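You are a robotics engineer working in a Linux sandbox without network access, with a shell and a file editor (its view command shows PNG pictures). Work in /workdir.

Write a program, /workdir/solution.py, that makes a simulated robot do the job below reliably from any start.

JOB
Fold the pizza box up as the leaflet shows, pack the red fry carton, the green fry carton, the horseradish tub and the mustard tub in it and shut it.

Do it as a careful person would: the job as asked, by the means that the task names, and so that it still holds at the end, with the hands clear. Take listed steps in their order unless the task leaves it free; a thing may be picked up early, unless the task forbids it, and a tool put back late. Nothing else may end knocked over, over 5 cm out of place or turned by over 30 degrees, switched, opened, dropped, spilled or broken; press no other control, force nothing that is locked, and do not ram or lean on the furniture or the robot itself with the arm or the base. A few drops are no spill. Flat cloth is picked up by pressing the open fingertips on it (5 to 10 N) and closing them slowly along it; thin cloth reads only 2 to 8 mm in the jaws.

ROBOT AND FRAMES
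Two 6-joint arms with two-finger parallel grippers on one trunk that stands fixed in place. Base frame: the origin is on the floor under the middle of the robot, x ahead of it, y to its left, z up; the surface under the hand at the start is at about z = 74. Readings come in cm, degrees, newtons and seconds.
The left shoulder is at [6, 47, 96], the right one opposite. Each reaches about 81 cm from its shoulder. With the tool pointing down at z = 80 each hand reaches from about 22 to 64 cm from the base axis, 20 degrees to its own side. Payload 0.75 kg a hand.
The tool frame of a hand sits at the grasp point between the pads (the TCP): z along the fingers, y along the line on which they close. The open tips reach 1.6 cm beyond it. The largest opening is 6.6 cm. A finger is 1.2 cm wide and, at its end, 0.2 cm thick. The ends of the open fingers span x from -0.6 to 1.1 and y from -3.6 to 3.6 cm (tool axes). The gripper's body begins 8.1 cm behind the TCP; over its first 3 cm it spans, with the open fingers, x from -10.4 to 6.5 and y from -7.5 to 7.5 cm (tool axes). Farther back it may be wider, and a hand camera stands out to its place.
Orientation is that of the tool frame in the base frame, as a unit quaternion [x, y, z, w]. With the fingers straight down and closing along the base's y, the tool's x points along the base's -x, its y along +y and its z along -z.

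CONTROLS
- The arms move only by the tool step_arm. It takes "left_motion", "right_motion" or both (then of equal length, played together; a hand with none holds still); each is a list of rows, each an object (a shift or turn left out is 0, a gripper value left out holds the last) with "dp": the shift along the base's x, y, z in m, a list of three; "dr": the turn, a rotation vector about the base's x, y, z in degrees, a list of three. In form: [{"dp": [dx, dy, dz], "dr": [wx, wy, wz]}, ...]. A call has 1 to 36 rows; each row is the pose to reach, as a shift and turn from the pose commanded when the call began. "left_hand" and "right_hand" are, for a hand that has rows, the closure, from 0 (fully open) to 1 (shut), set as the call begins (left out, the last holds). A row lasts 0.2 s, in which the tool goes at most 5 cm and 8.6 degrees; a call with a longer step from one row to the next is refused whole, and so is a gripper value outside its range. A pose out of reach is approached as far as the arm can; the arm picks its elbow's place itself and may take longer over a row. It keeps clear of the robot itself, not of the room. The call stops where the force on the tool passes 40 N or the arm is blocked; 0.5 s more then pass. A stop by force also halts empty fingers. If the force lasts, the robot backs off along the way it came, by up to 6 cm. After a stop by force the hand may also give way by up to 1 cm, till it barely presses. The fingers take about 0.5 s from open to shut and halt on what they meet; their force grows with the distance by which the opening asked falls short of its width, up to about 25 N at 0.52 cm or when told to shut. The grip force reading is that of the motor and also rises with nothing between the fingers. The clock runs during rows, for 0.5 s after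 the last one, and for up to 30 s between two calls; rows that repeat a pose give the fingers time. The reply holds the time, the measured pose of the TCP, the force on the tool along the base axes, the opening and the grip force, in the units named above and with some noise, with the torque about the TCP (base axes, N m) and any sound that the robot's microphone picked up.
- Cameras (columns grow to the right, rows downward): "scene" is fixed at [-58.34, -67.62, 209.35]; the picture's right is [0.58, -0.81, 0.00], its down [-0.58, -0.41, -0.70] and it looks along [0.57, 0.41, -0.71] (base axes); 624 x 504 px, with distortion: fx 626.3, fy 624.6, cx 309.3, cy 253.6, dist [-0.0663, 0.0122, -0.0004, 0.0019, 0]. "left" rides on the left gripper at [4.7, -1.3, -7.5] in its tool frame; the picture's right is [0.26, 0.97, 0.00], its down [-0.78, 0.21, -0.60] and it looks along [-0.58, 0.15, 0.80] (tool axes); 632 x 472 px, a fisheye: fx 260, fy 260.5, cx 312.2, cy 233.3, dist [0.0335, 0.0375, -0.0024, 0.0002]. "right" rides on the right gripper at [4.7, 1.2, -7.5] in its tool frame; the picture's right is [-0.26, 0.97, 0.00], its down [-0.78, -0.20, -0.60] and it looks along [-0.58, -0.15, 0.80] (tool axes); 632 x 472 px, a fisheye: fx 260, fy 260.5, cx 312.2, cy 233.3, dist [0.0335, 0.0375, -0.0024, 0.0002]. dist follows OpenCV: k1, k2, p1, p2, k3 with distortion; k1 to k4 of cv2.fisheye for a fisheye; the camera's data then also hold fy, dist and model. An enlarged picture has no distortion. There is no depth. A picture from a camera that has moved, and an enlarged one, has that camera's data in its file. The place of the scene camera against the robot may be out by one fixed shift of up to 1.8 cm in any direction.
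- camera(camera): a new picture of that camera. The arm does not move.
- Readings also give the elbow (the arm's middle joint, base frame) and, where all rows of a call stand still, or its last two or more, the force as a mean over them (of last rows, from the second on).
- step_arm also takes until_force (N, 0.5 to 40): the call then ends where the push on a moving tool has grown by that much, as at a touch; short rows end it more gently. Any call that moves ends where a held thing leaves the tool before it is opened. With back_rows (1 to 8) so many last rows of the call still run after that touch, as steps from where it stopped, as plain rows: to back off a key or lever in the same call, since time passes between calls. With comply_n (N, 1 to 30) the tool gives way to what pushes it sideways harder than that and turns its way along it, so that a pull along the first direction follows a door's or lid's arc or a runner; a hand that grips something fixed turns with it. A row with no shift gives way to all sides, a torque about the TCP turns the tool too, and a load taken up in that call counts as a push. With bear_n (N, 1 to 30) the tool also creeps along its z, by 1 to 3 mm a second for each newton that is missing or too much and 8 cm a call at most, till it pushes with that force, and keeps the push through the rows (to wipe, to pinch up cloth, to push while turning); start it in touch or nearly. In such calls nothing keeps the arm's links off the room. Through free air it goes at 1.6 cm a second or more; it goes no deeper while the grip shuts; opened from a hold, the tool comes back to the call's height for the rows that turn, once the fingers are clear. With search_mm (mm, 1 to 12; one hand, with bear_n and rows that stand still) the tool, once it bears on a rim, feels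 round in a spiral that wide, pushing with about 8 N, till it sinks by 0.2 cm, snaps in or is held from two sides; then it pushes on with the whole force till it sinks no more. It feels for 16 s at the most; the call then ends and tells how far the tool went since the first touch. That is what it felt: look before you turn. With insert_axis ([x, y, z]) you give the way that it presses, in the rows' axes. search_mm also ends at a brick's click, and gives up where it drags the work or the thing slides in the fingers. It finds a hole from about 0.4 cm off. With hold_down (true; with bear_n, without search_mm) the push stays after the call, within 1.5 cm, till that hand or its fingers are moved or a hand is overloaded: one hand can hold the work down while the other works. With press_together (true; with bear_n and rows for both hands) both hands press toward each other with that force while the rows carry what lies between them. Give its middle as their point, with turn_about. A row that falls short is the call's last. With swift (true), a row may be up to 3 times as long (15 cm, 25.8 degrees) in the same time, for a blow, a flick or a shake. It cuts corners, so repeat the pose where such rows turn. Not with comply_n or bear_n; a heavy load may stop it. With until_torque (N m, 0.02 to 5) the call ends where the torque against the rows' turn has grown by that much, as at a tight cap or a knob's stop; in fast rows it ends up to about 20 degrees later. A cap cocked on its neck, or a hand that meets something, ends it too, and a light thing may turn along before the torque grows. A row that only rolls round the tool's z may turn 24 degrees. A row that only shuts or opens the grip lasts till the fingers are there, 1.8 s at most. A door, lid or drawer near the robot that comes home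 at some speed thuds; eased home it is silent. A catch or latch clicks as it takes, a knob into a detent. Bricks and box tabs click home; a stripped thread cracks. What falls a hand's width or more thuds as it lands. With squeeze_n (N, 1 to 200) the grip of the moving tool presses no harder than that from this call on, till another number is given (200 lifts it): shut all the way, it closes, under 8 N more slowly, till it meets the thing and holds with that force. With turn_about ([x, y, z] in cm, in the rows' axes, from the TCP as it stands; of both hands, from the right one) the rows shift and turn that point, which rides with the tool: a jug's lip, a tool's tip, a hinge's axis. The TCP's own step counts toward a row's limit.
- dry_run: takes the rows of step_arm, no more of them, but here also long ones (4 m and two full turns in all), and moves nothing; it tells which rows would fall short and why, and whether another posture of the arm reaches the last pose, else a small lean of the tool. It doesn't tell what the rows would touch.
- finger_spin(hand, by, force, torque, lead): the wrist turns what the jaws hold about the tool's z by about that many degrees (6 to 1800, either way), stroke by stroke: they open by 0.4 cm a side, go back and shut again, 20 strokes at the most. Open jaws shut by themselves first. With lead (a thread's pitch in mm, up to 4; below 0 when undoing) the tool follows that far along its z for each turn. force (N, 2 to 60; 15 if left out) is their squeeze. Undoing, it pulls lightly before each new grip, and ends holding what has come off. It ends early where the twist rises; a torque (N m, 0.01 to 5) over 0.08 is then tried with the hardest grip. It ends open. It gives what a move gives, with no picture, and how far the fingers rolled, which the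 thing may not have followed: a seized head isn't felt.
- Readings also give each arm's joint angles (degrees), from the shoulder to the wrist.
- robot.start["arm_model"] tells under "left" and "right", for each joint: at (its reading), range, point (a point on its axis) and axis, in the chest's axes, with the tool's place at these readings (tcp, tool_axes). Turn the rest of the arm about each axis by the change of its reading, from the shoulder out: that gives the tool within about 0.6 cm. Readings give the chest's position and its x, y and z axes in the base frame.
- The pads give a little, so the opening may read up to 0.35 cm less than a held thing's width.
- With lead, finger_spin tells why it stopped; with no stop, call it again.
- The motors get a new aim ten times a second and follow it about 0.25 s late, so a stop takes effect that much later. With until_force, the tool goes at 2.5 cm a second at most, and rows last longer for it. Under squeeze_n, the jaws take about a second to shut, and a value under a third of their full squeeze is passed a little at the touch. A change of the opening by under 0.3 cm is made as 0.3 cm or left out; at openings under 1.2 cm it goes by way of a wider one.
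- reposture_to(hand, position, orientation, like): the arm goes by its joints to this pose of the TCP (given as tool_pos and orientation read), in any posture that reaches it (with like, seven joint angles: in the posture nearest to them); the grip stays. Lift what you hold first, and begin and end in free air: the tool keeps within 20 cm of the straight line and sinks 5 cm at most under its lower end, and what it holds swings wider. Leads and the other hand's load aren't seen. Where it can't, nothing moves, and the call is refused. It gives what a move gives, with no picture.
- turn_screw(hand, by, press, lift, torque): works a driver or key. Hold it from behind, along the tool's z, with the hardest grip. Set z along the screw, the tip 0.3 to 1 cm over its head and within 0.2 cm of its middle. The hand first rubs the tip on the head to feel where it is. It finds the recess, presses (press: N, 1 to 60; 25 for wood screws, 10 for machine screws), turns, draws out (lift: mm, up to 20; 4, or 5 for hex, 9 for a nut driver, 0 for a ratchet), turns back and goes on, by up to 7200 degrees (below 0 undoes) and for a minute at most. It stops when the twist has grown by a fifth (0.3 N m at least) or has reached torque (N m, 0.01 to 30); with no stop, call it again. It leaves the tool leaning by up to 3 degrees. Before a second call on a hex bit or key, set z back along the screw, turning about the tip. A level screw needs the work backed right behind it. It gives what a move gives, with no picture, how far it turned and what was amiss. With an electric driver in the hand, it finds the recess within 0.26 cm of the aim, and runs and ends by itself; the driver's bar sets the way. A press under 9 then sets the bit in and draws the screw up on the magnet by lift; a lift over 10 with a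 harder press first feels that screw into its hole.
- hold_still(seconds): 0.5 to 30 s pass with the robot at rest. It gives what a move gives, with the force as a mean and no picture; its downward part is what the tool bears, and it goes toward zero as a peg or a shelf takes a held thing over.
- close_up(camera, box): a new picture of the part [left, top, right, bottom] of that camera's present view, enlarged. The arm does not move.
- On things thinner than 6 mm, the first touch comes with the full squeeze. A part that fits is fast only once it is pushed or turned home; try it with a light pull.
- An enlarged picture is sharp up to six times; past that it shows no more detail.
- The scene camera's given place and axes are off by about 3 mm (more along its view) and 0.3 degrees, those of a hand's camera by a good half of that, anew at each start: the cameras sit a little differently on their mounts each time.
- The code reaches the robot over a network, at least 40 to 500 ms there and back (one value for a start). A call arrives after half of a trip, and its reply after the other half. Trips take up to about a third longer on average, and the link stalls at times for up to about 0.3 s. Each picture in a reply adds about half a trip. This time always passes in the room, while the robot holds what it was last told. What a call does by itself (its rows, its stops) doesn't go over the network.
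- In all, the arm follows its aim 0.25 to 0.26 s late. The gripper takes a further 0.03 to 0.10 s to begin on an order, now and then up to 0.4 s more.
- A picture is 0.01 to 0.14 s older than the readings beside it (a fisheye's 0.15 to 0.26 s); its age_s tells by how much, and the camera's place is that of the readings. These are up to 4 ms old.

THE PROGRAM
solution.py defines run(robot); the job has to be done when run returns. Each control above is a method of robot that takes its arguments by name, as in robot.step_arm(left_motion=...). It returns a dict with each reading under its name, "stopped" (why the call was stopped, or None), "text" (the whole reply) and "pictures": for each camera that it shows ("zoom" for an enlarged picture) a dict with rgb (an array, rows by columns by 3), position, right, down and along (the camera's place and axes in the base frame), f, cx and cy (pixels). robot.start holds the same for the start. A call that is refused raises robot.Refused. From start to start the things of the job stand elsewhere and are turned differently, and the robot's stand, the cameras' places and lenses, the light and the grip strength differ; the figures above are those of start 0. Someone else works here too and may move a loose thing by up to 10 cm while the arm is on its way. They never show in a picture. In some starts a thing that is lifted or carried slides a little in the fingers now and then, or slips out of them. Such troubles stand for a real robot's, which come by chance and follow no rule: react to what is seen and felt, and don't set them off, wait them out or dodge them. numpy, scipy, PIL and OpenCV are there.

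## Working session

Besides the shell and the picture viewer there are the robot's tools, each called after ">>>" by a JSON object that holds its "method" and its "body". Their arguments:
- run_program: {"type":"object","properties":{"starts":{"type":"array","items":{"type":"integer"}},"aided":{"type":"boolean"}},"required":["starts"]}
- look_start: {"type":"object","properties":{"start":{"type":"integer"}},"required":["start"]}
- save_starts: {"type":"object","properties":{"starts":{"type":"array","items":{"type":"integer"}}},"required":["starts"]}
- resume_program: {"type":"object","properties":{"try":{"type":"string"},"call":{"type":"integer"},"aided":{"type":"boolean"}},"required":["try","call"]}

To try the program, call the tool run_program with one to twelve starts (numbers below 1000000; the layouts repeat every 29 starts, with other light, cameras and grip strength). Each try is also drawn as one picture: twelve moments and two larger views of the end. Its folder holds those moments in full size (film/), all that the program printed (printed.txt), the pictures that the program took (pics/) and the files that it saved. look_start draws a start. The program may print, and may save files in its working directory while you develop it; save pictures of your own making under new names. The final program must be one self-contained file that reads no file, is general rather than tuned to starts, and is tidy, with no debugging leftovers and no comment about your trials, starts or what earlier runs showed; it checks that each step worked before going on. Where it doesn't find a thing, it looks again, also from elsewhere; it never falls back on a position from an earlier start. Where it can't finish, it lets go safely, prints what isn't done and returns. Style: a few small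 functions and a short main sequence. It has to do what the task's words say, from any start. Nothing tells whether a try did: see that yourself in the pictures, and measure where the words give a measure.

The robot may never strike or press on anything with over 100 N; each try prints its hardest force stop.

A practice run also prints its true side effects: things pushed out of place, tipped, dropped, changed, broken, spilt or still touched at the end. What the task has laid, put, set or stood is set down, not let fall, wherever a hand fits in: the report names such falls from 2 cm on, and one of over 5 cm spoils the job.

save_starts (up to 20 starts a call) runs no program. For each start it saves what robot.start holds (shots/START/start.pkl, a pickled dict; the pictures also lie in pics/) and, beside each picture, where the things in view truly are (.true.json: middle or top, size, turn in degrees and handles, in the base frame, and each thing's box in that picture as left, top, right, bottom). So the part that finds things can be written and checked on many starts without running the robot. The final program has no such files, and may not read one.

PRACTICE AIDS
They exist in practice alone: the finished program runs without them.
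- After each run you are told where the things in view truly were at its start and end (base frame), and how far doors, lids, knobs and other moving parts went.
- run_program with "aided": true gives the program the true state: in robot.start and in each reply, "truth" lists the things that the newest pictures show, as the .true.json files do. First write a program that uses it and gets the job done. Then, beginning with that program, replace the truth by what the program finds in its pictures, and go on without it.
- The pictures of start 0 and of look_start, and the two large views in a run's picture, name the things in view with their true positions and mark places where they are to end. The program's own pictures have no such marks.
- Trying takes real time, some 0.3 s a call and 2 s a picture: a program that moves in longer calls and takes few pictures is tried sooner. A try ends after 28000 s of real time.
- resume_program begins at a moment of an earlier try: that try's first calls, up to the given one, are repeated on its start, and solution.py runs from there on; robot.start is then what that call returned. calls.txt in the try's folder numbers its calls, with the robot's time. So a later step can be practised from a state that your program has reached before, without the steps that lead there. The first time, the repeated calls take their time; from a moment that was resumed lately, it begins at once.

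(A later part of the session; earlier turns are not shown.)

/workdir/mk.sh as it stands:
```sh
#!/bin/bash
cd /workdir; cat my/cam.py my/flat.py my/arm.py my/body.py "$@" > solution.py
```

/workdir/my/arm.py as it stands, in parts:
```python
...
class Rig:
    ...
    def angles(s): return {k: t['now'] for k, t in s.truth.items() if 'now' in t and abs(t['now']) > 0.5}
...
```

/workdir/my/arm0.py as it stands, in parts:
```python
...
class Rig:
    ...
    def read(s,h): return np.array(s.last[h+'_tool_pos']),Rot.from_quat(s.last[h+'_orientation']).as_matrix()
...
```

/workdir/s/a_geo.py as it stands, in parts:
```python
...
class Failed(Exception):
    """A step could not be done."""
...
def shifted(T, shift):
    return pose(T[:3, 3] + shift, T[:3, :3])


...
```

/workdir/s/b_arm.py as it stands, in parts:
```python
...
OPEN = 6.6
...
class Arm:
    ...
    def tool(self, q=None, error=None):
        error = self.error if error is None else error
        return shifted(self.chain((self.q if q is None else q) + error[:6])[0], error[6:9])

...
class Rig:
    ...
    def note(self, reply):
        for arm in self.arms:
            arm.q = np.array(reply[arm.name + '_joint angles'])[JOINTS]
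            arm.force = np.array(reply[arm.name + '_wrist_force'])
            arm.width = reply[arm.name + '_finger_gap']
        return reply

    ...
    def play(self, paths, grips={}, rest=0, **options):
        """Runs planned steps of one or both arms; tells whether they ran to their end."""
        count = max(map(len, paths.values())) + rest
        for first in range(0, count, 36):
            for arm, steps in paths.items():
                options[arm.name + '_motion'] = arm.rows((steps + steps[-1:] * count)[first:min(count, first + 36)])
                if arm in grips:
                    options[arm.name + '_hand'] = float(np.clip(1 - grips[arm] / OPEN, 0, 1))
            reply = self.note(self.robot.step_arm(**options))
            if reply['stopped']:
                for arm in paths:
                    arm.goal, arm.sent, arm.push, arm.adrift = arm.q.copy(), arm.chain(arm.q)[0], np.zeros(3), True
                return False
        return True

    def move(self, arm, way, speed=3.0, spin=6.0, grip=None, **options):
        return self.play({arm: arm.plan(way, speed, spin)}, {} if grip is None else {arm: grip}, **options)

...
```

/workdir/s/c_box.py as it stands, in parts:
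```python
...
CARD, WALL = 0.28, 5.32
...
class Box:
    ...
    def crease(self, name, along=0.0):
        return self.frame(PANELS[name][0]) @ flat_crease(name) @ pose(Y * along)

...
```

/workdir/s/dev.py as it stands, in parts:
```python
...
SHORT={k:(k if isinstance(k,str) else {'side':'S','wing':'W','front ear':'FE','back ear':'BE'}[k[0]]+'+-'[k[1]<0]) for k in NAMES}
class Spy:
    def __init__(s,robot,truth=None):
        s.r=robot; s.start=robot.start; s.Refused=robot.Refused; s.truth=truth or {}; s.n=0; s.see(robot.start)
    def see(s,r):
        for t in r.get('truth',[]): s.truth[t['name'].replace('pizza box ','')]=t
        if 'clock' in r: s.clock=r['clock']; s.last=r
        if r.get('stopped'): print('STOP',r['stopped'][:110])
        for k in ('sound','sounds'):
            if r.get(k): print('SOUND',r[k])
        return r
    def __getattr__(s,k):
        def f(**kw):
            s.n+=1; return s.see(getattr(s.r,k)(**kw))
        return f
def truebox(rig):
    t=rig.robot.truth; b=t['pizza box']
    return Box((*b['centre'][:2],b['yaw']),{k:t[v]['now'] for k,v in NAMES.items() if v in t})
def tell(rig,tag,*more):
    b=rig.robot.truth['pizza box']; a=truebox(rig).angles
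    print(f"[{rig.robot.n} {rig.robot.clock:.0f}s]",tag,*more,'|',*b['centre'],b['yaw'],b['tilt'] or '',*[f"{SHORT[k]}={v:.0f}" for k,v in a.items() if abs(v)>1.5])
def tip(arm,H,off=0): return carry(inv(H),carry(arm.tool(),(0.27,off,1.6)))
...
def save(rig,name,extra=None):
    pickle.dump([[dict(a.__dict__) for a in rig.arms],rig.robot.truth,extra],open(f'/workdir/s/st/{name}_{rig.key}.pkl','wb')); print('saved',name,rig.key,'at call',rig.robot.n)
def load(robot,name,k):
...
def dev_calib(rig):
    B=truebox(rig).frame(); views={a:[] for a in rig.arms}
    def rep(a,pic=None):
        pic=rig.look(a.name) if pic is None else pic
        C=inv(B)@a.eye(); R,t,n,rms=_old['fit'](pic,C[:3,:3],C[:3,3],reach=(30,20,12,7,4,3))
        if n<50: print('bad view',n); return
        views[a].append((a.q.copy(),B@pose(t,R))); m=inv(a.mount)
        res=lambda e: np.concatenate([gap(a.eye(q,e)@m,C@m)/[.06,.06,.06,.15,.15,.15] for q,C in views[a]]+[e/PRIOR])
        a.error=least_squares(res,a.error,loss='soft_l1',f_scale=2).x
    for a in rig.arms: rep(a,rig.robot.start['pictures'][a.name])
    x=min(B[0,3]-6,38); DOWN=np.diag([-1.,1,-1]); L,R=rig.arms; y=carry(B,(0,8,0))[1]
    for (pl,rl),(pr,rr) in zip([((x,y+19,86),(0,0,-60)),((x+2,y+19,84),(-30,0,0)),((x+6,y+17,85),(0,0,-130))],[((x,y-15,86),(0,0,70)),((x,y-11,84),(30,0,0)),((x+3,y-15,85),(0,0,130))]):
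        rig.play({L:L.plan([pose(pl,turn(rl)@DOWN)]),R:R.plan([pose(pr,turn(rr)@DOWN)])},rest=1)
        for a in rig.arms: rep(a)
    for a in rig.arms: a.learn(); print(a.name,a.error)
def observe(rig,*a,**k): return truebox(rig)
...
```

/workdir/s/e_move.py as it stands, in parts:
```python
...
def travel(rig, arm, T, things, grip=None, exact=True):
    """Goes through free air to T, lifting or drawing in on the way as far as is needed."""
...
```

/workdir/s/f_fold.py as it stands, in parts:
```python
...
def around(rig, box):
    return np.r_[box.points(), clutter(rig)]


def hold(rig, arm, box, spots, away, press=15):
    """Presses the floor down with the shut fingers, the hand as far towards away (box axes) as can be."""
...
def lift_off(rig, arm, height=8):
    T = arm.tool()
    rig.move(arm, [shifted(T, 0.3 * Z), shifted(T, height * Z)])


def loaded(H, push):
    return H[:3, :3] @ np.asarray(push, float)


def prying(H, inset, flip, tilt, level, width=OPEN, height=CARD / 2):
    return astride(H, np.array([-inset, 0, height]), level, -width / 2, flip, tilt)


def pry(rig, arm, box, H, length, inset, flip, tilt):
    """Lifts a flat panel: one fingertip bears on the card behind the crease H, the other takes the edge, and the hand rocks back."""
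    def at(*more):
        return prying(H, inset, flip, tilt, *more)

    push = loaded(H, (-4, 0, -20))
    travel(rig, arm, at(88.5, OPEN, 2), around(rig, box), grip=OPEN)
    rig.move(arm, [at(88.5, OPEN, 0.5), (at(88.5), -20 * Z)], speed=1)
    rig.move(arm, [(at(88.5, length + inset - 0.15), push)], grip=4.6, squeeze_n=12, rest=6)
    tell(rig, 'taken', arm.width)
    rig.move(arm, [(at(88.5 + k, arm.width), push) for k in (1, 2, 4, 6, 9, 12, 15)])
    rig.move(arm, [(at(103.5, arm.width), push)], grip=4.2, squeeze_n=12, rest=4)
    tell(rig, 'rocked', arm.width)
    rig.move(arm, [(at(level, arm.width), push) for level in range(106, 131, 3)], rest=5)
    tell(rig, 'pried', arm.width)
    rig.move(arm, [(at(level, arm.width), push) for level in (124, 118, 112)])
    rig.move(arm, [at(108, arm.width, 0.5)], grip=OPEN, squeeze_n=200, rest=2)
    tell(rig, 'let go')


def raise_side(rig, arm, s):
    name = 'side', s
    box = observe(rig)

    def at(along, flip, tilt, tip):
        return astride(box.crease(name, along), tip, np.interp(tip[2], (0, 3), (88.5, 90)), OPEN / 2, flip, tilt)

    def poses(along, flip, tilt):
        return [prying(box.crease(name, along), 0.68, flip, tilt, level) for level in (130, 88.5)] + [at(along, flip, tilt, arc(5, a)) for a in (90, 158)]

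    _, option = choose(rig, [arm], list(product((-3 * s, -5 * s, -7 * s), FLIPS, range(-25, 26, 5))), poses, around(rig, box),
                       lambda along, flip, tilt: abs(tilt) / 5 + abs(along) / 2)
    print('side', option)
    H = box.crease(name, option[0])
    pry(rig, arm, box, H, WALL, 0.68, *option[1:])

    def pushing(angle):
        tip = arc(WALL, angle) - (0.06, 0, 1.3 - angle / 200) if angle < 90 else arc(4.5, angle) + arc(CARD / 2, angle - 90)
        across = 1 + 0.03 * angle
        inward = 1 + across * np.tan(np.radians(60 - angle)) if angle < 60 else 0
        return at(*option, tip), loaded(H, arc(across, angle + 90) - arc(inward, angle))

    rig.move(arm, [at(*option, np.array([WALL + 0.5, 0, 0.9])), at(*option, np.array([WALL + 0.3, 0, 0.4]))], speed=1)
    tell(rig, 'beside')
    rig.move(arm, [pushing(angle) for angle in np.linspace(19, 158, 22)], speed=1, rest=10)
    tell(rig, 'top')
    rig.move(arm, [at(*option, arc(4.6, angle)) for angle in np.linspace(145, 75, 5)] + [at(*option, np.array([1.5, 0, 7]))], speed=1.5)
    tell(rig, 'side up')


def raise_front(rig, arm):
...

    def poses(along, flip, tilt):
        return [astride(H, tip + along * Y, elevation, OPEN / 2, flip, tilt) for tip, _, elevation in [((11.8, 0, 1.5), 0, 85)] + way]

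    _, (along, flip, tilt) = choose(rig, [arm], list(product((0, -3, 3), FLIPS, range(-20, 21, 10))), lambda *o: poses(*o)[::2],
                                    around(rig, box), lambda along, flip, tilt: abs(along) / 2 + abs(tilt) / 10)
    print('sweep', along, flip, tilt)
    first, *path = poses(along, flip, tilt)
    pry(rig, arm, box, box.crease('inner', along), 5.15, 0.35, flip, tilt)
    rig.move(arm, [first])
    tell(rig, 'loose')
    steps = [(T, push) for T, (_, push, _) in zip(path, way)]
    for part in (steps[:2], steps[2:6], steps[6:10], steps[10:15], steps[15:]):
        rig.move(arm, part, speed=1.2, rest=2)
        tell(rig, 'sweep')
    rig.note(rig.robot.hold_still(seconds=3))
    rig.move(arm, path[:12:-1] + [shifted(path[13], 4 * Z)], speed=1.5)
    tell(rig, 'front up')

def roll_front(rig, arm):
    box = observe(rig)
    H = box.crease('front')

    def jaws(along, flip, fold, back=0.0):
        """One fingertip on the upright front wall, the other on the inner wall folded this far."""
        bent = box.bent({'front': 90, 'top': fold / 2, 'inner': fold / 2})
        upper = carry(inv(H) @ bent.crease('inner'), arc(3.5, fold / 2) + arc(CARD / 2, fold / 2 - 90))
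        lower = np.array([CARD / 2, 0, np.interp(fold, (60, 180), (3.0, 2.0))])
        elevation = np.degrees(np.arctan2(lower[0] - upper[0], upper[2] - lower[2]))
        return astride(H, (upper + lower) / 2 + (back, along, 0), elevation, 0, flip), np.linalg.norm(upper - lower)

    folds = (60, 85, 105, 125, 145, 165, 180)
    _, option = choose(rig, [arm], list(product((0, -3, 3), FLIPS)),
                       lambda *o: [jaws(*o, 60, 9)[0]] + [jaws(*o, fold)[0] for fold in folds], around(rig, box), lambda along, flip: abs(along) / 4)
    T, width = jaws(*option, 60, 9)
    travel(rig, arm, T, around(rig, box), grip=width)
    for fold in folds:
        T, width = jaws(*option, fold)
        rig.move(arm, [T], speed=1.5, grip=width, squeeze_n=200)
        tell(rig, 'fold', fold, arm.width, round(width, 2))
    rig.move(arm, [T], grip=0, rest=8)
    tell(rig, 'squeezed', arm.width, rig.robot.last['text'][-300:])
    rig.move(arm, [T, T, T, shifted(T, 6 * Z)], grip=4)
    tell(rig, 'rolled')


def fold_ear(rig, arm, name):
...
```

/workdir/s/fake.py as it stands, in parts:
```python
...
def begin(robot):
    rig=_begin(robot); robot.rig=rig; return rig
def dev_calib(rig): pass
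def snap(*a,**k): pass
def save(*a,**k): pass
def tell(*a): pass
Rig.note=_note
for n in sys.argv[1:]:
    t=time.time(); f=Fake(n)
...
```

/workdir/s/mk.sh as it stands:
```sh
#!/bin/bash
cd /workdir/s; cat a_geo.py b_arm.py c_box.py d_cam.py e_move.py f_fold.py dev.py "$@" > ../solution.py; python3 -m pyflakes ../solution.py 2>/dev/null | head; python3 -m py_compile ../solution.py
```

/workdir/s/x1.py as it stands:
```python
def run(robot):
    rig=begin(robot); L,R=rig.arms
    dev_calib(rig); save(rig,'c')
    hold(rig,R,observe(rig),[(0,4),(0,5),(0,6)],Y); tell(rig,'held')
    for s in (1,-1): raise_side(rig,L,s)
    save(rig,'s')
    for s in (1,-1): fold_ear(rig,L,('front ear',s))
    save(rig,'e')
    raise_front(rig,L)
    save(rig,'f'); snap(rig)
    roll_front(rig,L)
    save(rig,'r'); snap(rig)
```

```bash
cd /workdir/s && python3 - <<'E'
s=open('f_fold.py').read()
a=s.index('def pry('); b=s.index('def raise_side(')
new='''def pry(rig, arm, box, H, length, inset, flip, tilt):
    """Lifts a flat panel: one fingertip bears on the card behind the crease H, the other takes the edge, and the hand rocks back."""
    def at(*more):
        return prying(H, inset, flip, tilt, *more)

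    travel(rig, arm, at(88.5, OPEN, 2), around(rig, box), grip=OPEN)
    for press, squeeze, top in ((19, 12, 112), (14, 9, 130)):
        push = loaded(H, (-3, 0, -press))
        rig.move(arm, [at(88.5, OPEN, 0.5), (at(88.5), -press * Z)], speed=1)
        rig.move(arm, [(at(88.5, length + inset - 0.15), push)], grip=length - 1.2, squeeze_n=squeeze, rest=5)
        tell(rig, 'taken', arm.width)
        rig.move(arm, [(at(level, arm.width), push) for level in (89.5, 91, 93, 96, *range(100, top, 4), top)], rest=1)
        tell(rig, 'rocked', arm.width)
        rig.move(arm, [at(top, arm.width), at(top, OPEN, 0.5), at(top - 10, OPEN, 0.7), at(88.5, OPEN, 0.7)], grip=OPEN, squeeze_n=200)
        tell(rig, 'let go')


'''
s=s[:a]+new+s[b:]
open('f_fold.py','w').write(s)
s=open('b_arm.py').read()
s=s.replace('''                for arm in paths:
                    arm.goal, arm.sent''','''                for arm in self.arms:
                    arm.goal, arm.sent''')
open('b_arm.py','w').write(s)
open('x1.py','w').write('''def run(robot):
    rig=begin(robot); L,R=rig.arms
    dev_calib(rig); save(rig,'c')
    def held():
        if R.adrift or not R.push.any():
            if R.adrift: lift_off(rig,R)
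            hold(rig,R,observe(rig),[(0,4),(0,5),(0,6)],Y); tell(rig,'held')
    for s in (1,-1): held(); raise_side(rig,L,s); assert truebox(rig).angles['side',s]>60
    save(rig,'s')
    for s in (1,-1): held(); fold_ear(rig,L,('front ear',s))
    save(rig,'e')
    held(); raise_front(rig,L)
    save(rig,'f'); snap(rig)
    roll_front(rig,L)
    save(rig,'r'); snap(rig)
''')
s=open('dev.py').read()
s=s.replace('''    print(f"[{rig.robot.n} {rig.robot.clock:.0f}s]",tag''','''    say(f"[{rig.robot.n} {rig.robot.clock:.0f}s]",tag''')
s=s.replace("class Spy:","def say(*a):\n    with open('res.txt','a') as f: print(*a,file=f)\nclass Spy:")
s=s.replace("print('STOP',r['stopped'][:110])","say('STOP',r['stopped'][:110])").replace("print('SOUND',r[k])","say('SOUND',r[k])").replace("print('saved'","say('saved'").replace("print(a.name,a.error)","say(a.name,a.error)")
open('dev.py','w').write(s)
s=open('f_fold.py').read()
s=s.replace("    print(","    say(").replace(", rig.robot.last['text'][-300:])",", rig.robot.last['text'][:200])")
open('f_fold.py','w').write(s)
E
./mk.sh x1.py && python3 fake.py 5 7; rm -f res.txt
```

```text
Traceback (most recent call last):
  File "/workdir/s/fake.py", line 37, in <module>
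    try: run(f); print(n,'ok',round(f.clock),'cpu',round(time.time()-t,1))
         ~~~^^^
  File "<string>", line 672, in run
AssertionError
```

>>> {"method": "run_program", "body": {"starts": [5,7], "aided": true}}

```text
start 5: the program crashed; ended at 106 s after 39 calls; force stops 0; side effects: fry box is still touched; picture: runs/044_start5/film.png
truly, at the start (base frame, cm): pizza box middle [41.1, 10.1, 74.1], turned -168.0 degrees; red fry carton middle [51.9, -34.3, 75.2], turned -29.0 degrees; pizza box inside top [41.2, 9.9, 74.3], turned -168.0 degrees; green fry carton middle [68.0, -22.2, 75.2], turned 116.0 degrees; horseradish tub middle [34.0, 35.9, 75.3], turned -116.0 degrees; mustard tub middle [47.6, 41.4, 75.3], turned 103.0 degrees; pizza box front wall middle [38.6, 22.1, 74.1], turned to -0.0 degrees (shut 90.0, open 0.0); pizza box wall top middle [38.0, 25.1, 74.1], turned to -0.0 degrees (shut 90.0, open 0.0); pizza box inner wall middle [37.4, 27.9, 74.1], turned to -0.0 degrees (shut 90.0, open 0.0); pizza box left front ear middle [50.2, 24.5, 74.1], turned to -0.0 degrees (shut 90.0, open 0.0); pizza box right front ear middle [27.1, 19.6, 74.1], turned to -0.0 degrees (shut 90.0, open 0.0); pizza box right back ear middle [32.1, -4.3, 74.1], turned to 0.0 degrees (shut 90.0, open 0.0); pizza box left side middle [52.7, 12.5, 74.1], turned to 0.0 degrees (shut 90.0, open 0.0); pizza box right lid wing middle [35.6, -16.1, 74.1], turned to 0.0 degrees (shut 90.0, open 0.0); pizza box right side middle [29.6, 7.6, 74.1], turned to 0.0 degrees (shut 90.0, open 0.0); pizza box back wall middle [43.7, -2.0, 74.1], turned to -0.0 degrees (shut 90.0, open 0.0)
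truly, at the end (base frame, cm): pizza box middle [41.2, 10.1, 74.1], turned -168.0 degrees; red fry carton middle [51.9, -34.3, 75.2], turned -29.0 degrees; pizza box inside top [41.3, 9.9, 74.3], turned -168.0 degrees; green fry carton middle [68.0, -22.2, 75.2], turned 116.0 degrees; horseradish tub middle [34.0, 35.9, 75.3], turned -116.0 degrees; mustard tub middle [47.6, 41.4, 75.3], turned 103.0 degrees; pizza box back wall middle [43.8, -2.0, 74.2], turned to 0.2 degrees (shut 90.0, open 0.0); pizza box left front ear middle [50.3, 24.5, 74.2], turned to 0.0 degrees (shut 90.0, open 0.0); pizza box right back ear middle [33.8, -4.0, 76.6], turned to -10.2 degrees (shut 90.0, open 0.0); pizza box left side middle [52.8, 12.5, 74.2], turned to 1.3 degrees (shut 90.0, open 0.0); pizza box right side middle [31.7, 8.1, 76.8], turned to 78.1 degrees (shut 90.0, open 0.0); pizza box front wall middle [38.7, 22.1, 74.2], turned to 0.1 degrees (shut 90.0, open 0.0); pizza box left back ear middle [55.3, 0.5, 74.2], turned to 0.1 degrees (shut 90.0, open 0.0); pizza box wall top middle [38.1, 25.0, 74.2], turned to -0.0 degrees (shut 90.0, open 0.0); pizza box inner wall middle [37.5, 27.9, 74.2], turned to -0.0 degrees (shut 90.0, open 0.0); pizza box lid middle [46.2, -13.6, 74.2], turned to -0.2 degrees (shut 90.0, open 0.0)
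truly, parts that move: pizza box front wall turns from 90 (shut) to 0 (open) degrees: -0 at the start, -0 to 0.1 on the way, 0.1 at the end; pizza box wall top turns from 90 (shut) to 0 (open) degrees: -0 at the start, -0 to -0 on the way, -0 at the end; pizza box inner wall turns from 90 (shut) to 0 (open) degrees: -0 at the start, -0 to -0 on the way, -0 at the end; pizza box left front ear turns from 90 (shut) to 0 (open) degrees: -0 at the start, -0 to -0 on the way, 0 at the end; pizza box right front ear turns from 90 (shut) to 0 (open) degrees: -0 at the start, -12.2 to -0 on the way, -0.4 at the end; pizza box right back ear turns from 90 (shut) to 0 (open) degrees: 0 at the start, -26.5 to 0.1 on the way, -10.2 at the end; pizza box left side turns from 90 (shut) to 0 (open) degrees: 0 at the start, 0 to 1.3 on the way, 1.3 at the end; pizza box right lid wing turns from 90 (shut) to 0 (open) degrees: 0 at the start, 0 to 0 on the way, 0 at the end
Traceback (most recent call last):
  File "solution.py", line 672, in run
    for s in (1,-1): held(); raise_side(rig,L,s); assert truebox(rig).angles['side',s]>60
                                                         ^^^^^^^^^^^^^^^^^^^^^^^^^^^^^^^^
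AssertionError

start 7: the program crashed; ended at 70 s after 27 calls; force stops 1, the hardest at 47 N; side effects: fry box is still touched; picture: runs/044_start7/film.png
truly, at the start (base frame, cm): pizza box middle [41.7, 9.4, 74.1], turned 177.0 degrees; red fry carton middle [42.0, -34.7, 75.2], turned 66.0 degrees; pizza box inside top [41.7, 9.3, 74.3], turned 177.0 degrees; green fry carton middle [73.6, -26.4, 75.2], turned -144.0 degrees; horseradish tub middle [42.8, 44.9, 75.3], turned 29.0 degrees; mustard tub middle [56.5, 46.0, 75.3], turned 98.0 degrees; pizza box right lid wing middle [29.8, -14.5, 74.1], turned to 0.0 degrees (shut 90.0, open 0.0); pizza box lid middle [40.6, -14.7, 74.1], turned to 0.0 degrees (shut 90.0, open 0.0); pizza box right back ear middle [29.4, -2.3, 74.1], turned to 0.0 degrees (shut 90.0, open 0.0); pizza box back wall middle [41.2, -2.9, 74.1], turned to -0.0 degrees (shut 90.0, open 0.0); pizza box right front ear middle [30.5, 22.2, 74.1], turned to -0.0 degrees (shut 90.0, open 0.0); pizza box right side middle [29.9, 10.0, 74.1], turned to 0.0 degrees (shut 90.0, open 0.0); pizza box lid flap middle [40.1, -26.0, 74.1], turned to 0.0 degrees (shut 90.0, open 0.0); pizza box front wall middle [42.3, 21.8, 74.1], turned to -0.0 degrees (shut 90.0, open 0.0); pizza box left lid wing middle [51.4, -15.5, 74.1], turned to 0.0 degrees (shut 90.0, open 0.0); pizza box wall top middle [42.4, 24.7, 74.1], turned to -0.0 degrees (shut 90.0, open 0.0)
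truly, at the end (base frame, cm): pizza box middle [43.0, 9.4, 74.2], turned 177.0 degrees; red fry carton middle [42.0, -34.7, 75.2], turned 66.0 degrees; pizza box inside top [43.0, 9.2, 74.3], turned 177.0 degrees; green fry carton middle [73.6, -26.4, 75.2], turned -144.0 degrees; horseradish tub middle [42.8, 44.9, 75.3], turned 29.0 degrees; mustard tub middle [56.5, 46.0, 75.3], turned 98.0 degrees; pizza box back wall middle [42.2, -2.9, 74.2], turned to -0.0 degrees (shut 90.0, open 0.0); pizza box right side middle [31.2, 10.1, 74.2], turned to 0.3 degrees (shut 90.0, open 0.0); pizza box right back ear middle [30.5, -2.2, 74.2], turned to 1.1 degrees (shut 90.0, open 0.0); pizza box right front ear middle [31.9, 22.3, 74.2], turned to 0.2 degrees (shut 90.0, open 0.0); pizza box left back ear middle [54.0, -3.5, 74.2], turned to 1.1 degrees (shut 90.0, open 0.0); pizza box left side middle [54.8, 8.7, 74.2], turned to 0.1 degrees (shut 90.0, open 0.0); pizza box front wall middle [43.7, 21.7, 74.2], turned to 0.0 degrees (shut 90.0, open 0.0); pizza box lid middle [41.6, -14.7, 74.1], turned to 0.0 degrees (shut 90.0, open 0.0); pizza box wall top middle [43.9, 24.7, 74.2], turned to -0.1 degrees (shut 90.0, open 0.0); pizza box inner wall middle [44.0, 27.6, 74.2], turned to -0.0 degrees (shut 90.0, open 0.0)
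truly, parts that move: pizza box right lid wing turns from 90 (shut) to 0 (open) degrees: 0 at the start, 0 to 0.1 on the way, 0.1 at the end; pizza box lid turns from 90 (shut) to 0 (open) degrees: 0 at the start, -0.1 to 0 on the way, 0 at the end; pizza box right back ear turns from 90 (shut) to 0 (open) degrees: 0 at the start, 0 to 1.1 on the way, 1.1 at the end; pizza box back wall turns from 90 (shut) to 0 (open) degrees: -0 at the start, -0 to 0.2 on the way, -0 at the end; pizza box right front ear turns from 90 (shut) to 0 (open) degrees: -0 at the start, -0 to 0.2 on the way, 0.2 at the end; pizza box right side turns from 90 (shut) to 0 (open) degrees: 0 at the start, 0 to 0.4 on the way, 0.3 at the end; pizza box lid flap turns from 90 (shut) to 0 (open) degrees: 0 at the start, 0 to 0 on the way, 0 at the end; pizza box front wall turns from 90 (shut) to 0 (open) degrees: -0 at the start, -0 to -0 on the way, 0 at the end
Traceback (most recent call last):
  File "solution.py", line 672, in run
    for s in (1,-1): held(); raise_side(rig,L,s); assert truebox(rig).angles['side',s]>60
                                                         ^^^^^^^^^^^^^^^^^^^^^^^^^^^^^^^^
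AssertionError
```

```bash
cd /workdir/runs; cat 044_start5/res.txt; echo; cat 044_start7/res.txt
```

```text
left [-0.08  0.58 -0.28 -1.21  1.34  0.17  0.1  -0.19  0.29  0.08  0.1  -0.08 -0.11 -0.   -0.01]
right [ 0.5   0.46 -0.07 -3.21  1.01  0.    0.03  0.42  0.04  0.18  0.05 -0.   -0.05  0.08  0.04]
saved c 41_10 at call 9
hold ((0, 6), 90, 35, 1)
[12 26s] held | 41.1 10.1 74.1 -168.0 
side (-3, 1, -5)
[16 39s] taken 5.98 | 41.2 10.1 74.1 -168.0 
[17 42s] rocked 5.84 | 41.2 10.1 74.1 -168.0  S+=24
[18 45s] let go | 41.2 10.1 74.1 -168.0  S+=6
[20 49s] taken 5.87 | 41.2 10.1 74.1 -168.0  S+=6
[21 52s] rocked 5.52 | 41.2 10.0 74.1 -168.0  S+=50
[22 56s] let go | 41.2 10.0 74.1 -168.0  S+=21
[23 57s] beside | 41.2 10.0 74.1 -168.0  S+=21
[24 64s] top | 41.5 9.9 74.1 -169.0  S+=141 FE+=-12 BE+=-26
[25 66s] side up | 41.5 9.9 74.1 -169.0  S+=78 BE+=-10
side (7, 1, 10)
[30 79s] taken 5.84 | 41.5 9.9 74.1 -169.0  S+=78 BE+=-10
[31 82s] rocked 4.0 | 41.4 10.0 74.1 -169.0  S+=78 BE+=-10
[32 85s] let go | 41.4 10.0 74.1 -169.0  S+=78 BE+=-10
[34 88s] taken 5.4 | 41.4 10.0 74.1 -169.0  S+=78 BE+=-10
[35 92s] rocked 3.93 | 41.2 10.1 74.1 -168.0  S+=78 BE+=-10
[36 96s] let go | 41.2 10.1 74.1 -168.0  S+=78 BE+=-10
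[37 96s] beside | 41.2 10.1 74.1 -168.0  S+=78 BE+=-10
[38 104s] top | 41.2 10.1 74.1 -168.0  S+=78 BE+=-10
[39 106s] side up | 41.2 10.1 74.1 -168.0  S+=78 BE+=-10

left [ 0.58  0.28 -0.28 -1.3   1.08  2.27  0.43  0.04 -0.05  0.06 -0.01  0.05 -0.14 -0.04 -0.05]
right [ 1.01 -0.08 -0.21 -2.78  1.35 -1.33  0.2   0.19  0.04 -0.13  0.03  0.    0.03  0.09  0.08]
saved c 42_9 at call 9
hold ((0, 6), 90, 35, 1)
[13 29s] held | 41.7 9.4 74.1 177.0 
side (-3, 1, -5)
[18 44s] taken 5.59 | 41.7 9.4 74.1 177.0 
[19 46s] rocked 3.86 | 41.7 9.4 74.1 177.0 
STOP stopped in row 2 (left hand): the force on the tool passed its limit at 47 N (the readings are from after the 
[20 47s] let go | 41.8 9.4 74.1 177.0 
[22 52s] taken 4.97 | 42.2 9.3 74.1 176.0 
[23 56s] rocked 4.07 | 43.0 8.9 74.1 174.0 
[24 59s] let go | 43.0 9.4 74.2 177.0 
[25 60s] beside | 43.0 9.4 74.2 177.0 
[26 67s] top | 43.0 9.4 74.2 177.0 
[27 70s] side up | 43.0 9.4 74.2 177.0 
```

```bash
cd /workdir/runs; for r in 042*; do echo $r; cut -c1-210 $r/res.txt; done; sed -n 27,33p 044_start5/log.txt | cut -c1-110; sed -n 16,21p 044_start7/log.txt | cut -c1-110
```

```text
042_start24
S- H 9 15 t 10 [0d o0.10,0.03 i-0.46,0.19 Fz12] [0d o-0.15,0.03 i-0.49,0.20 Fz14] [6d o-0.26,0.00 i-0.58,0.17 Fz10] [14d o-0.33,0.05 i-0.67,0.19 Fz10]
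S+ H 9 15 t 0 [0d o0.33,-0.08 i-0.22,0.16 Fz23] [0d o0.05,-0.06 i-0.15,0.17 Fz24] [6d o0.06,-0.10 i-0.15,0.16 Fz25] [15d o0.04,-0.15 i-0.16,0.15 Fz25]
S- P 9 15 t 10 [0d o0.35,-0.08 i-0.90,0.12 Fz19] [-0d o-0.23,-0.06 i-0.85,0.14 Fz11] [6d o-0.15,0.01 i-0.73,0.20 Fz13] [0d o-0.70,1.20 i-0.81,0.19 Fz15]
S+ P 9 15 t 0 [0d o0.68,-0.05 i-0.54,0.16 Fz21] [0d o0.02,-0.02 i-0.57,0.21 Fz19] [6d o0.06,-0.03 i-0.55,0.22 Fz20] [14d o0.09,-0.11 i-0.52,0.17 Fz21]
S- H 12 20 t 10 [0d o-0.03,-0.03 i-0.58,0.16 Fz21] [0d o-0.21,0.00 i-0.55,0.20 Fz20] [7d o-0.23,-0.01 i-0.56,0.20 Fz18] [14d o-0.32,0.01 i-0.65,0.18 Fz19]
S+ H 12 20 t 0 [0d o0.09,-0.08 i-0.57,0.25 Fz18] [0d o0.03,-0.06 i-0.30,0.21 Fz23] [6d o0.02,-0.08 i-0.30,0.21 Fz23] [14d o-0.01,-0.09 i-0.31,0.22 Fz23]
no reach
S+ P 12 20 t 0 [1d o0.58,-0.04 i-0.59,0.22 Fz29] [0d o0.03,-0.07 i-0.53,0.18 Fz24] [7d o0.04,-0.08 i-0.50,0.20 Fz24] [15d o0.06,-0.16 i-0.47,0.14 Fz25]
no reach
S+ H 15 24 t 0 [0d o0.17,-0.08 i-0.52,0.21 Fz26] [0d o0.08,-0.08 i-0.33,0.18 Fz28] [6d o0.06,-0.11 i-0.36,0.17 Fz28] [14d o0.04,-0.16 i-0.35,0.16 Fz28]
no reach
S+ P 15 24 t 0 [0d o0.81,-0.03 i-0.42,0.16 Fz29] [0d o0.00,0.03 i-0.50,0.21 Fz25] [6d o-0.01,-0.00 i-0.51,0.20 Fz25] [14d o0.05,-0.02 i-0.45,0.22 Fz26]
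no reach
S+ H 12 15 t 0 [0d o0.05,-0.11 i-0.56,0.27 Fz13] [0d o-0.02,-0.12 i-0.18,0.17 Fz14] [6d o0.10,-0.20 i-0.04,0.12 Fz16] [14d o0.03,-0.12 i-0.06,0.19 Fz16]
no reach
S+ P 12 15 t 0 [0d o0.51,-0.03 i-0.72,0.14 Fz17] [-0d o-0.01,-0.01 i-0.60,0.20 Fz15] [6d o0.03,-0.06 i-0.54,0.16 Fz14] [14d o-0.03,-0.08 i-0.54,0.12 Fz18]
no reach
S+ H 9 20 t 0 [0d o0.10,-0.14 i-0.59,0.16 Fz17] [0d o0.05,-0.13 i-0.43,0.13 Fz20] [6d o-0.03,-0.11 i-0.49,0.16 Fz20] [14d o-0.00,-0.09 i-0.47,0.21 Fz23]
no reach
S+ P 9 20 t -5 [0d o0.78,0.02 i-0.45,0.17 Fz24] [0d o0.02,-0.05 i-0.45,0.15 Fz26] [6d o0.05,-0.09 i-0.41,0.12 Fz25] [14d o-0.05,-0.08 i-0.48,0.15 Fz26]
042_start7
S- H 9 15 t 5 [0d o0.02,-0.26 i-0.78,0.02 Fz10] [0d o-0.03,-0.21 i-0.80,0.06 Fz10] [6d o0.00,-0.25 i-0.74,0.04 Fz10] [15d o-0.13,-0.22 i-0.89,0.05 Fz10]
S+ H 9 15 t 0 [2d o-0.13,-0.43 i-0.82,-0.01 Fz18] [2d o-0.21,-0.40 i-0.86,0.02 Fz20] [8d o-0.21,-0.39 i-0.85,0.03 Fz20] [17d o-0.25,-0.34 i-0.86,0.06 Fz23]
S- P 9 15 t 5 [0d o0.37,-0.21 i-0.90,-0.02 Fz16] [0d o-0.09,-0.17 i-0.97,0.03 Fz8] [6d o0.03,-0.11 i-0.85,0.10 Fz8] [15d o-0.01,-0.11 i-0.87,0.11 Fz9]
S+ P 9 15 t 0 [2d o0.66,-0.33 i-0.61,0.01 Fz19] [2d o-0.13,-0.33 i-0.55,0.00 Fz19] [8d o-0.15,-0.33 i-0.55,0.02 Fz22] [16d o-0.22,-0.26 i-0.62,0.05 Fz23]
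S- H 12 20 t 0 [1d o-0.10,-0.35 i-0.89,-0.03 Fz11] [0d o-0.05,-0.34 i-0.79,-0.01 Fz11] [6d o-0.03,-0.32 i-0.75,0.01 Fz12] [15d o-0.11,-0.25 i-0.79,0.08 Fz13]
S+ H 12 20 t 0 [4d o-0.15,-0.59 i-0.76,-0.03 Fz24] [4d o-0.24,-0.56 i-0.82,0.00 Fz25] [10d o-0.25,-0.53 i-0.81,0.03 Fz26] [18d o-0.25,-0.52 i-0.79,0.03 Fz28]
S- P 12 20 t 0 [1d o0.49,-0.31 i-0.78,-0.02 Fz23] [2d o-0.11,-0.28 i-0.81,0.04 Fz14] [7d o-0.02,-0.33 i-0.69,-0.00 Fz14] [16d o-0.16,-0.30 i-0.81,0.01 Fz14]
S+ P 12 20 t 0 [3d o0.75,-0.42 i-0.50,-0.02 Fz25] [3d o-0.13,-0.40 i-0.52,-0.03 Fz25] [9d o-0.19,-0.35 i-0.56,0.01 Fz26] [17d o-0.24,-0.32 i-0.58,0.01 Fz28]
S- H 15 24 t 0 [1d o0.05,-0.44 i-0.77,-0.03 Fz18] [1d o-0.04,-0.39 i-0.66,0.01 Fz19] [7d o-0.14,-0.41 i-0.74,0.00 Fz19] [14d o-0.12,-0.36 i-0.70,0.04 Fz21]
S+ H 15 24 t 0 [4d o-0.15,-0.65 i-0.78,0.06 Fz23] [4d o-0.19,-0.71 i-0.78,-0.02 Fz25] [11d o-0.22,-0.64 i-0.79,0.06 Fz24] [19d o-0.27,-0.62 i-0.81,0.06 Fz30]
S- P 15 24 t 0 [2d o0.42,-0.35 i-0.85,-0.03 Fz32] [2d o-0.02,-0.29 i-0.85,0.04 Fz21] [7d o-0.11,-0.38 i-0.92,-0.05 Fz22] [16d o-0.15,-0.35 i-0.93,-0.01 Fz23]
S+ P 15 24 t 0 [4d o0.60,-0.54 i-0.60,0.02 Fz29] [4d o-0.17,-0.50 i-0.48,0.04 Fz30] [10d o-0.17,-0.54 i-0.45,-0.01 Fz30] [17d o-0.22,-0.45 i-0.51,0.08 Fz32]
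S- H 12 15 t 0 [2d o-0.01,-0.36 i-0.65,0.10 Fz9] [2d o-0.13,-0.39 i0.20,0.04 Fz10] [7d o-0.07,-0.41 i0.36,0.05 Fz9] [14d o0.01,-0.44 i0.44,0.07 Fz11]
S+ H 12 15 t 0 [5d o-0.19,-0.77 i-0.81,0.05 Fz17] [6d o-0.19,-0.77 i-0.74,0.05 Fz17] [12d o-0.22,-0.75 i-0.76,0.08 Fz17] [21d o-0.28,-0.72 i-0.81,0.09 Fz18]
S- P 12 15 t 0 [2d o0.74,-0.35 i-0.52,0.06 Fz15] [2d o-0.16,-0.43 i-0.55,-0.02 Fz12] [7d o-0.05,-0.35 i-0.41,0.06 Fz11] [16d o-0.17,-0.39 i-0.51,0.02 Fz11]
S+ P 12 15 t 0 [5d o0.50,-0.70 i-0.72,-0.00 Fz18] [5d o-0.17,-0.63 i-0.68,0.03 Fz17] [11d o-0.23,-0.65 i-0.71,0.00 Fz18] [19d o-0.23,-0.56 i-0.71,0.09 Fz20]
S- H 9 20 t 5 [2d o0.02,-0.37 i-0.60,0.08 Fz18] [2d o-0.04,-0.41 i-0.63,0.03 Fz18] [8d o-0.06,-0.44 i-0.63,0.03 Fz18] [16d o-0.11,-0.44 i-0.63,0.02 Fz19]
S+ H 9 20 t 0 [7d o-0.14,-0.93 i-0.76,0.00 Fz21] [7d o-0.25,-0.93 i-0.82,-0.00 Fz23] [13d o-0.29,-0.88 i-0.82,0.03 Fz22] [22d o-0.26,-0.83 i-0.79,0.07 Fz25]
S- P 9 20 t 5 [2d o0.35,-0.41 i-0.90,-0.02 Fz26] [2d o-0.09,-0.36 i-0.91,0.03 Fz17] [8d o-0.02,-0.36 i-0.84,0.04 Fz18] [16d o-0.03,-0.33 i-0.84,0.09 Fz18]
S+ P 9 20 t 0 [5d o0.71,-0.72 i-0.51,0.03 Fz25] [5d o-0.28,-0.67 i-0.57,0.00 Fz25] [11d o-0.27,-0.64 i-0.54,0.03 Fz25] [19d o-0.22,-0.58 i-0.48,0.09 Fz26]
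32 84.7 l [51.99 19.27 76.82] e[ 0.2  0.2  0.4 -0.4 -0.6 -0.1] F[-11.   5.   2.] w6.59 | r [42.65  3.04 75.59]
33 86.5 l [51.96 19.34 75.87] e[ 0.2  0.3  0.1  0.3 -0.3 -0.3] F[-3.  1. 15.] w6.59 | r [42.65  3.04 75.59] e[
34 88.5 l [51.33 19.22 75.83] e[-0.1  0.3  0.   0.4  0.3 -0.1] F[14. -4. 10.] w5.4 | r [42.65  3.04 75.59] e[ 
35 92.1 l [48.93 18.8  77.  ] e[-0.6  0.2 -0.3 -1.1  1.8  1.2] F[-3.  7. 21.] w3.93 | r [42.65  3.01 75.54] e[
36 95.6 l [52.04 19.25 76.95] e[ 0.3  0.2  0.6 -0.3 -0.5  0.1] F[-10.   5.   2.] w6.59 | r [42.61  3.   75.53]
37 96.5 l [51.54 18.86 76.45] e[ 0.1 -0.1  0.2 -0.2 -0.5 -0.4] F[ 3. -1.  2.] w6.59 | r [42.61  3.   75.53] e[
38 103.6 l [40.98 16.92 77.31] e[-0.9 -0.2 -0.3  0.1  1.2 -0.9] F[ 1. -2.  3.] w6.59 | r [42.64  3.02 75.64] e
21 49.9 l [29.92 14.01 75.66] e[-0.2  0.6 -0.1  0.8  0.4 -0.2] F[ 1. -1. 10.] w5.52 | r [41.4   2.08 75.8 ] e[
22 51.9 l [30.54 13.96 75.68] e[ 0.1  0.6 -0.1  1.1  0.1 -1.2] F[-6.  3.  8.] w4.97 | r [41.6   2.06 75.86] e[
23 55.5 l [33.41 13.81 76.63] e[ 0.9  0.5 -0.5  0.4 -3.5 -1.6] F[-12.   5.  13.] w4.07 | r [41.68  2.   75.86]
24 59.0 l [30.27 13.38 76.75] e[ 0.2 -0.   0.4 -0.3  0.1 -0.1] F[ 5. -6. -6.] w6.55 | r [41.32  2.29 75.97] e[
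25 60.1 l [30.7  13.25 76.95] e[ 0.3 -0.2  0.8 -0.8 -0.7 -0.4] F[-3.  5.  4.] w6.55 | r [41.35  2.3  75.98] e[
26 67.3 l [40.95 13.51 77.61] e[ 0.8  0.6  0.1  0.1 -0.8  0.1] F[-6.  4.  2.] w6.55 | r [41.31  2.26 75.92] e[
```

```bash
cd /workdir/s && python3 - <<'E'
s=open('f_fold.py').read()
a=s.index('def pry('); b=s.index('def raise_side(')
new='''def pry(rig, arm, name, length, inset, along, flip, tilt):
    """Lifts a flat panel: one fingertip bears on the card behind its crease, the other takes the edge, and the hand rocks back."""
    for level in (88, 88, 87.3, 88.7) * 2:
        box = observe(rig)
        H = box.crease(name, along)

        def at(*more):
            return prying(H, inset, flip, tilt, *more)

        def rocking(rise, width):
            return at(level + rise, width), loaded(H, (-4, 0, -np.interp(rise, (12, 27), (20, 12))))

        travel(rig, arm, at(level, OPEN, 1.5), around(rig, box), grip=OPEN)
        held = rig.move(arm, [at(level, OPEN, 0.5), (at(level), -20 * Z)], speed=1)
        held = held and rig.move(arm, [rocking(0, length + inset - 0.15)], grip=length - 1.2, squeeze_n=11, rest=6)
        tell(rig, 'taken', arm.width)
        for rises in ((1, 2, 4, 6, 8, 10, 12, 15, 18, 21), range(24, 43, 3)):
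            held = held and rig.move(arm, [rocking(rise, arm.width) for rise in rises]) and arm.width > length - 0.7
            tell(rig, 'rocked', arm.width, arm.force.round())
        T = arm.tool()
        rig.move(arm, [T, T, shifted(T, 1.5 * Z)], grip=OPEN, squeeze_n=200)
        tell(rig, 'let go')
        if held:
            return
    raise Failed('a panel would not come off the table')


'''
s=s[:a]+new+s[b:]
s=s.replace('''    H = box.crease(name, option[0])
    pry(rig, arm, box, H, WALL, 0.68, *option[1:])
''','''    pry(rig, arm, name, WALL, 0.68, *option)
    rig.steady()
    box = observe(rig)
    H = box.crease(name)
''')
s=s.replace('''    rig.move(arm, [at(*option, np.array([WALL + 0.5, 0, 0.9])), at(*option, np.array([WALL + 0.3, 0, 0.4]))], speed=1)
''','''    travel(rig, arm, at(*option, np.array([WALL + 0.4, 0, 2.8])), around(rig, box), grip=OPEN)
    rig.move(arm, [at(*option, np.array([WALL + 0.3, 0, 0.4]))], speed=1)
''')
s=s.replace('''    pry(rig, arm, box, box.crease('inner', along), 5.15, 0.35, flip, tilt)
    rig.move(arm, [first])
''','''    pry(rig, arm, 'inner', 5.15, 0.35, along, flip, tilt)
    rig.steady()
    box = observe(rig)
    H = box.crease('front')
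    first, *path = poses(along, flip, tilt)
    travel(rig, arm, first, around(rig, box), grip=OPEN)
''').replace("((11.8, 0, 1.5), 0, 85)","((11.8, 0, 3), 0, 85)")
open('f_fold.py','w').write(s)
open('x1.py','w').write('''def run(robot):
    rig=begin(robot); L,R=rig.arms
    dev_calib(rig); save(rig,'c')
    def held():
        if R.adrift or not R.push.any():
            if R.adrift: lift_off(rig,R)
            hold(rig,R,observe(rig),[(0,4),(0,5),(0,6)],Y); tell(rig,'held')
    rig.steady=held
    for s in (1,-1): held(); raise_side(rig,L,s); check(truebox(rig).angles['side',s]>60)
    save(rig,'s')
    for s in (1,-1): held(); fold_ear(rig,L,('front ear',s))
    save(rig,'e')
    held(); raise_front(rig,L)
    save(rig,'f'); snap(rig)
    roll_front(rig,L)
    save(rig,'r'); snap(rig)
''')
s=open('dev.py').read()
s+='''def check(ok):
    if not ok: raise Failed('check')
'''
open('dev.py','w').write(s)
s=open('fake.py').read()
s=s.replace("def tell(*a): pass","def tell(*a): pass\ndef check(ok): pass\nsay=print").replace("==12","==11")
open('fake.py','w').write(s)
E
./mk.sh x1.py && python3 fake.py 5 9 10 12 3 27; rm -f res.txt
```

```text
hold ((0, 6), 90, 35, 1)
side (-3, 1, -5)
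side (7, 1, 10)
sweep 0 1 0
5 ok 163 cpu 2.5
hold ((0, 6), 90, 35, 1)
side (-3, 1, -5)
side (7, 1, 10)
sweep 0 1 0
9 ok 163 cpu 2.5
hold ((0, 6), 90, 35, 1)
side (-3, 1, -5)
side (7, 1, 5)
sweep 0 1 0
10 ok 162 cpu 2.5
hold ((0, 6), 90, 35, 1)
side (-5, 1, 0)
side (7, 1, 5)
sweep 0 1 0
12 ok 164 cpu 3.2
hold ((0, 6), 105, 25, 1)
side (-7, 1, 0)
side (3, -1, 25)
sweep -3 1 -20
3 ok 153 cpu 2.4
hold ((0, 6), 90, 35, 1)
side (-3, 1, -5)
side (3, -1, 15)
sweep 0 1 0
27 ok 154 cpu 2.4
```

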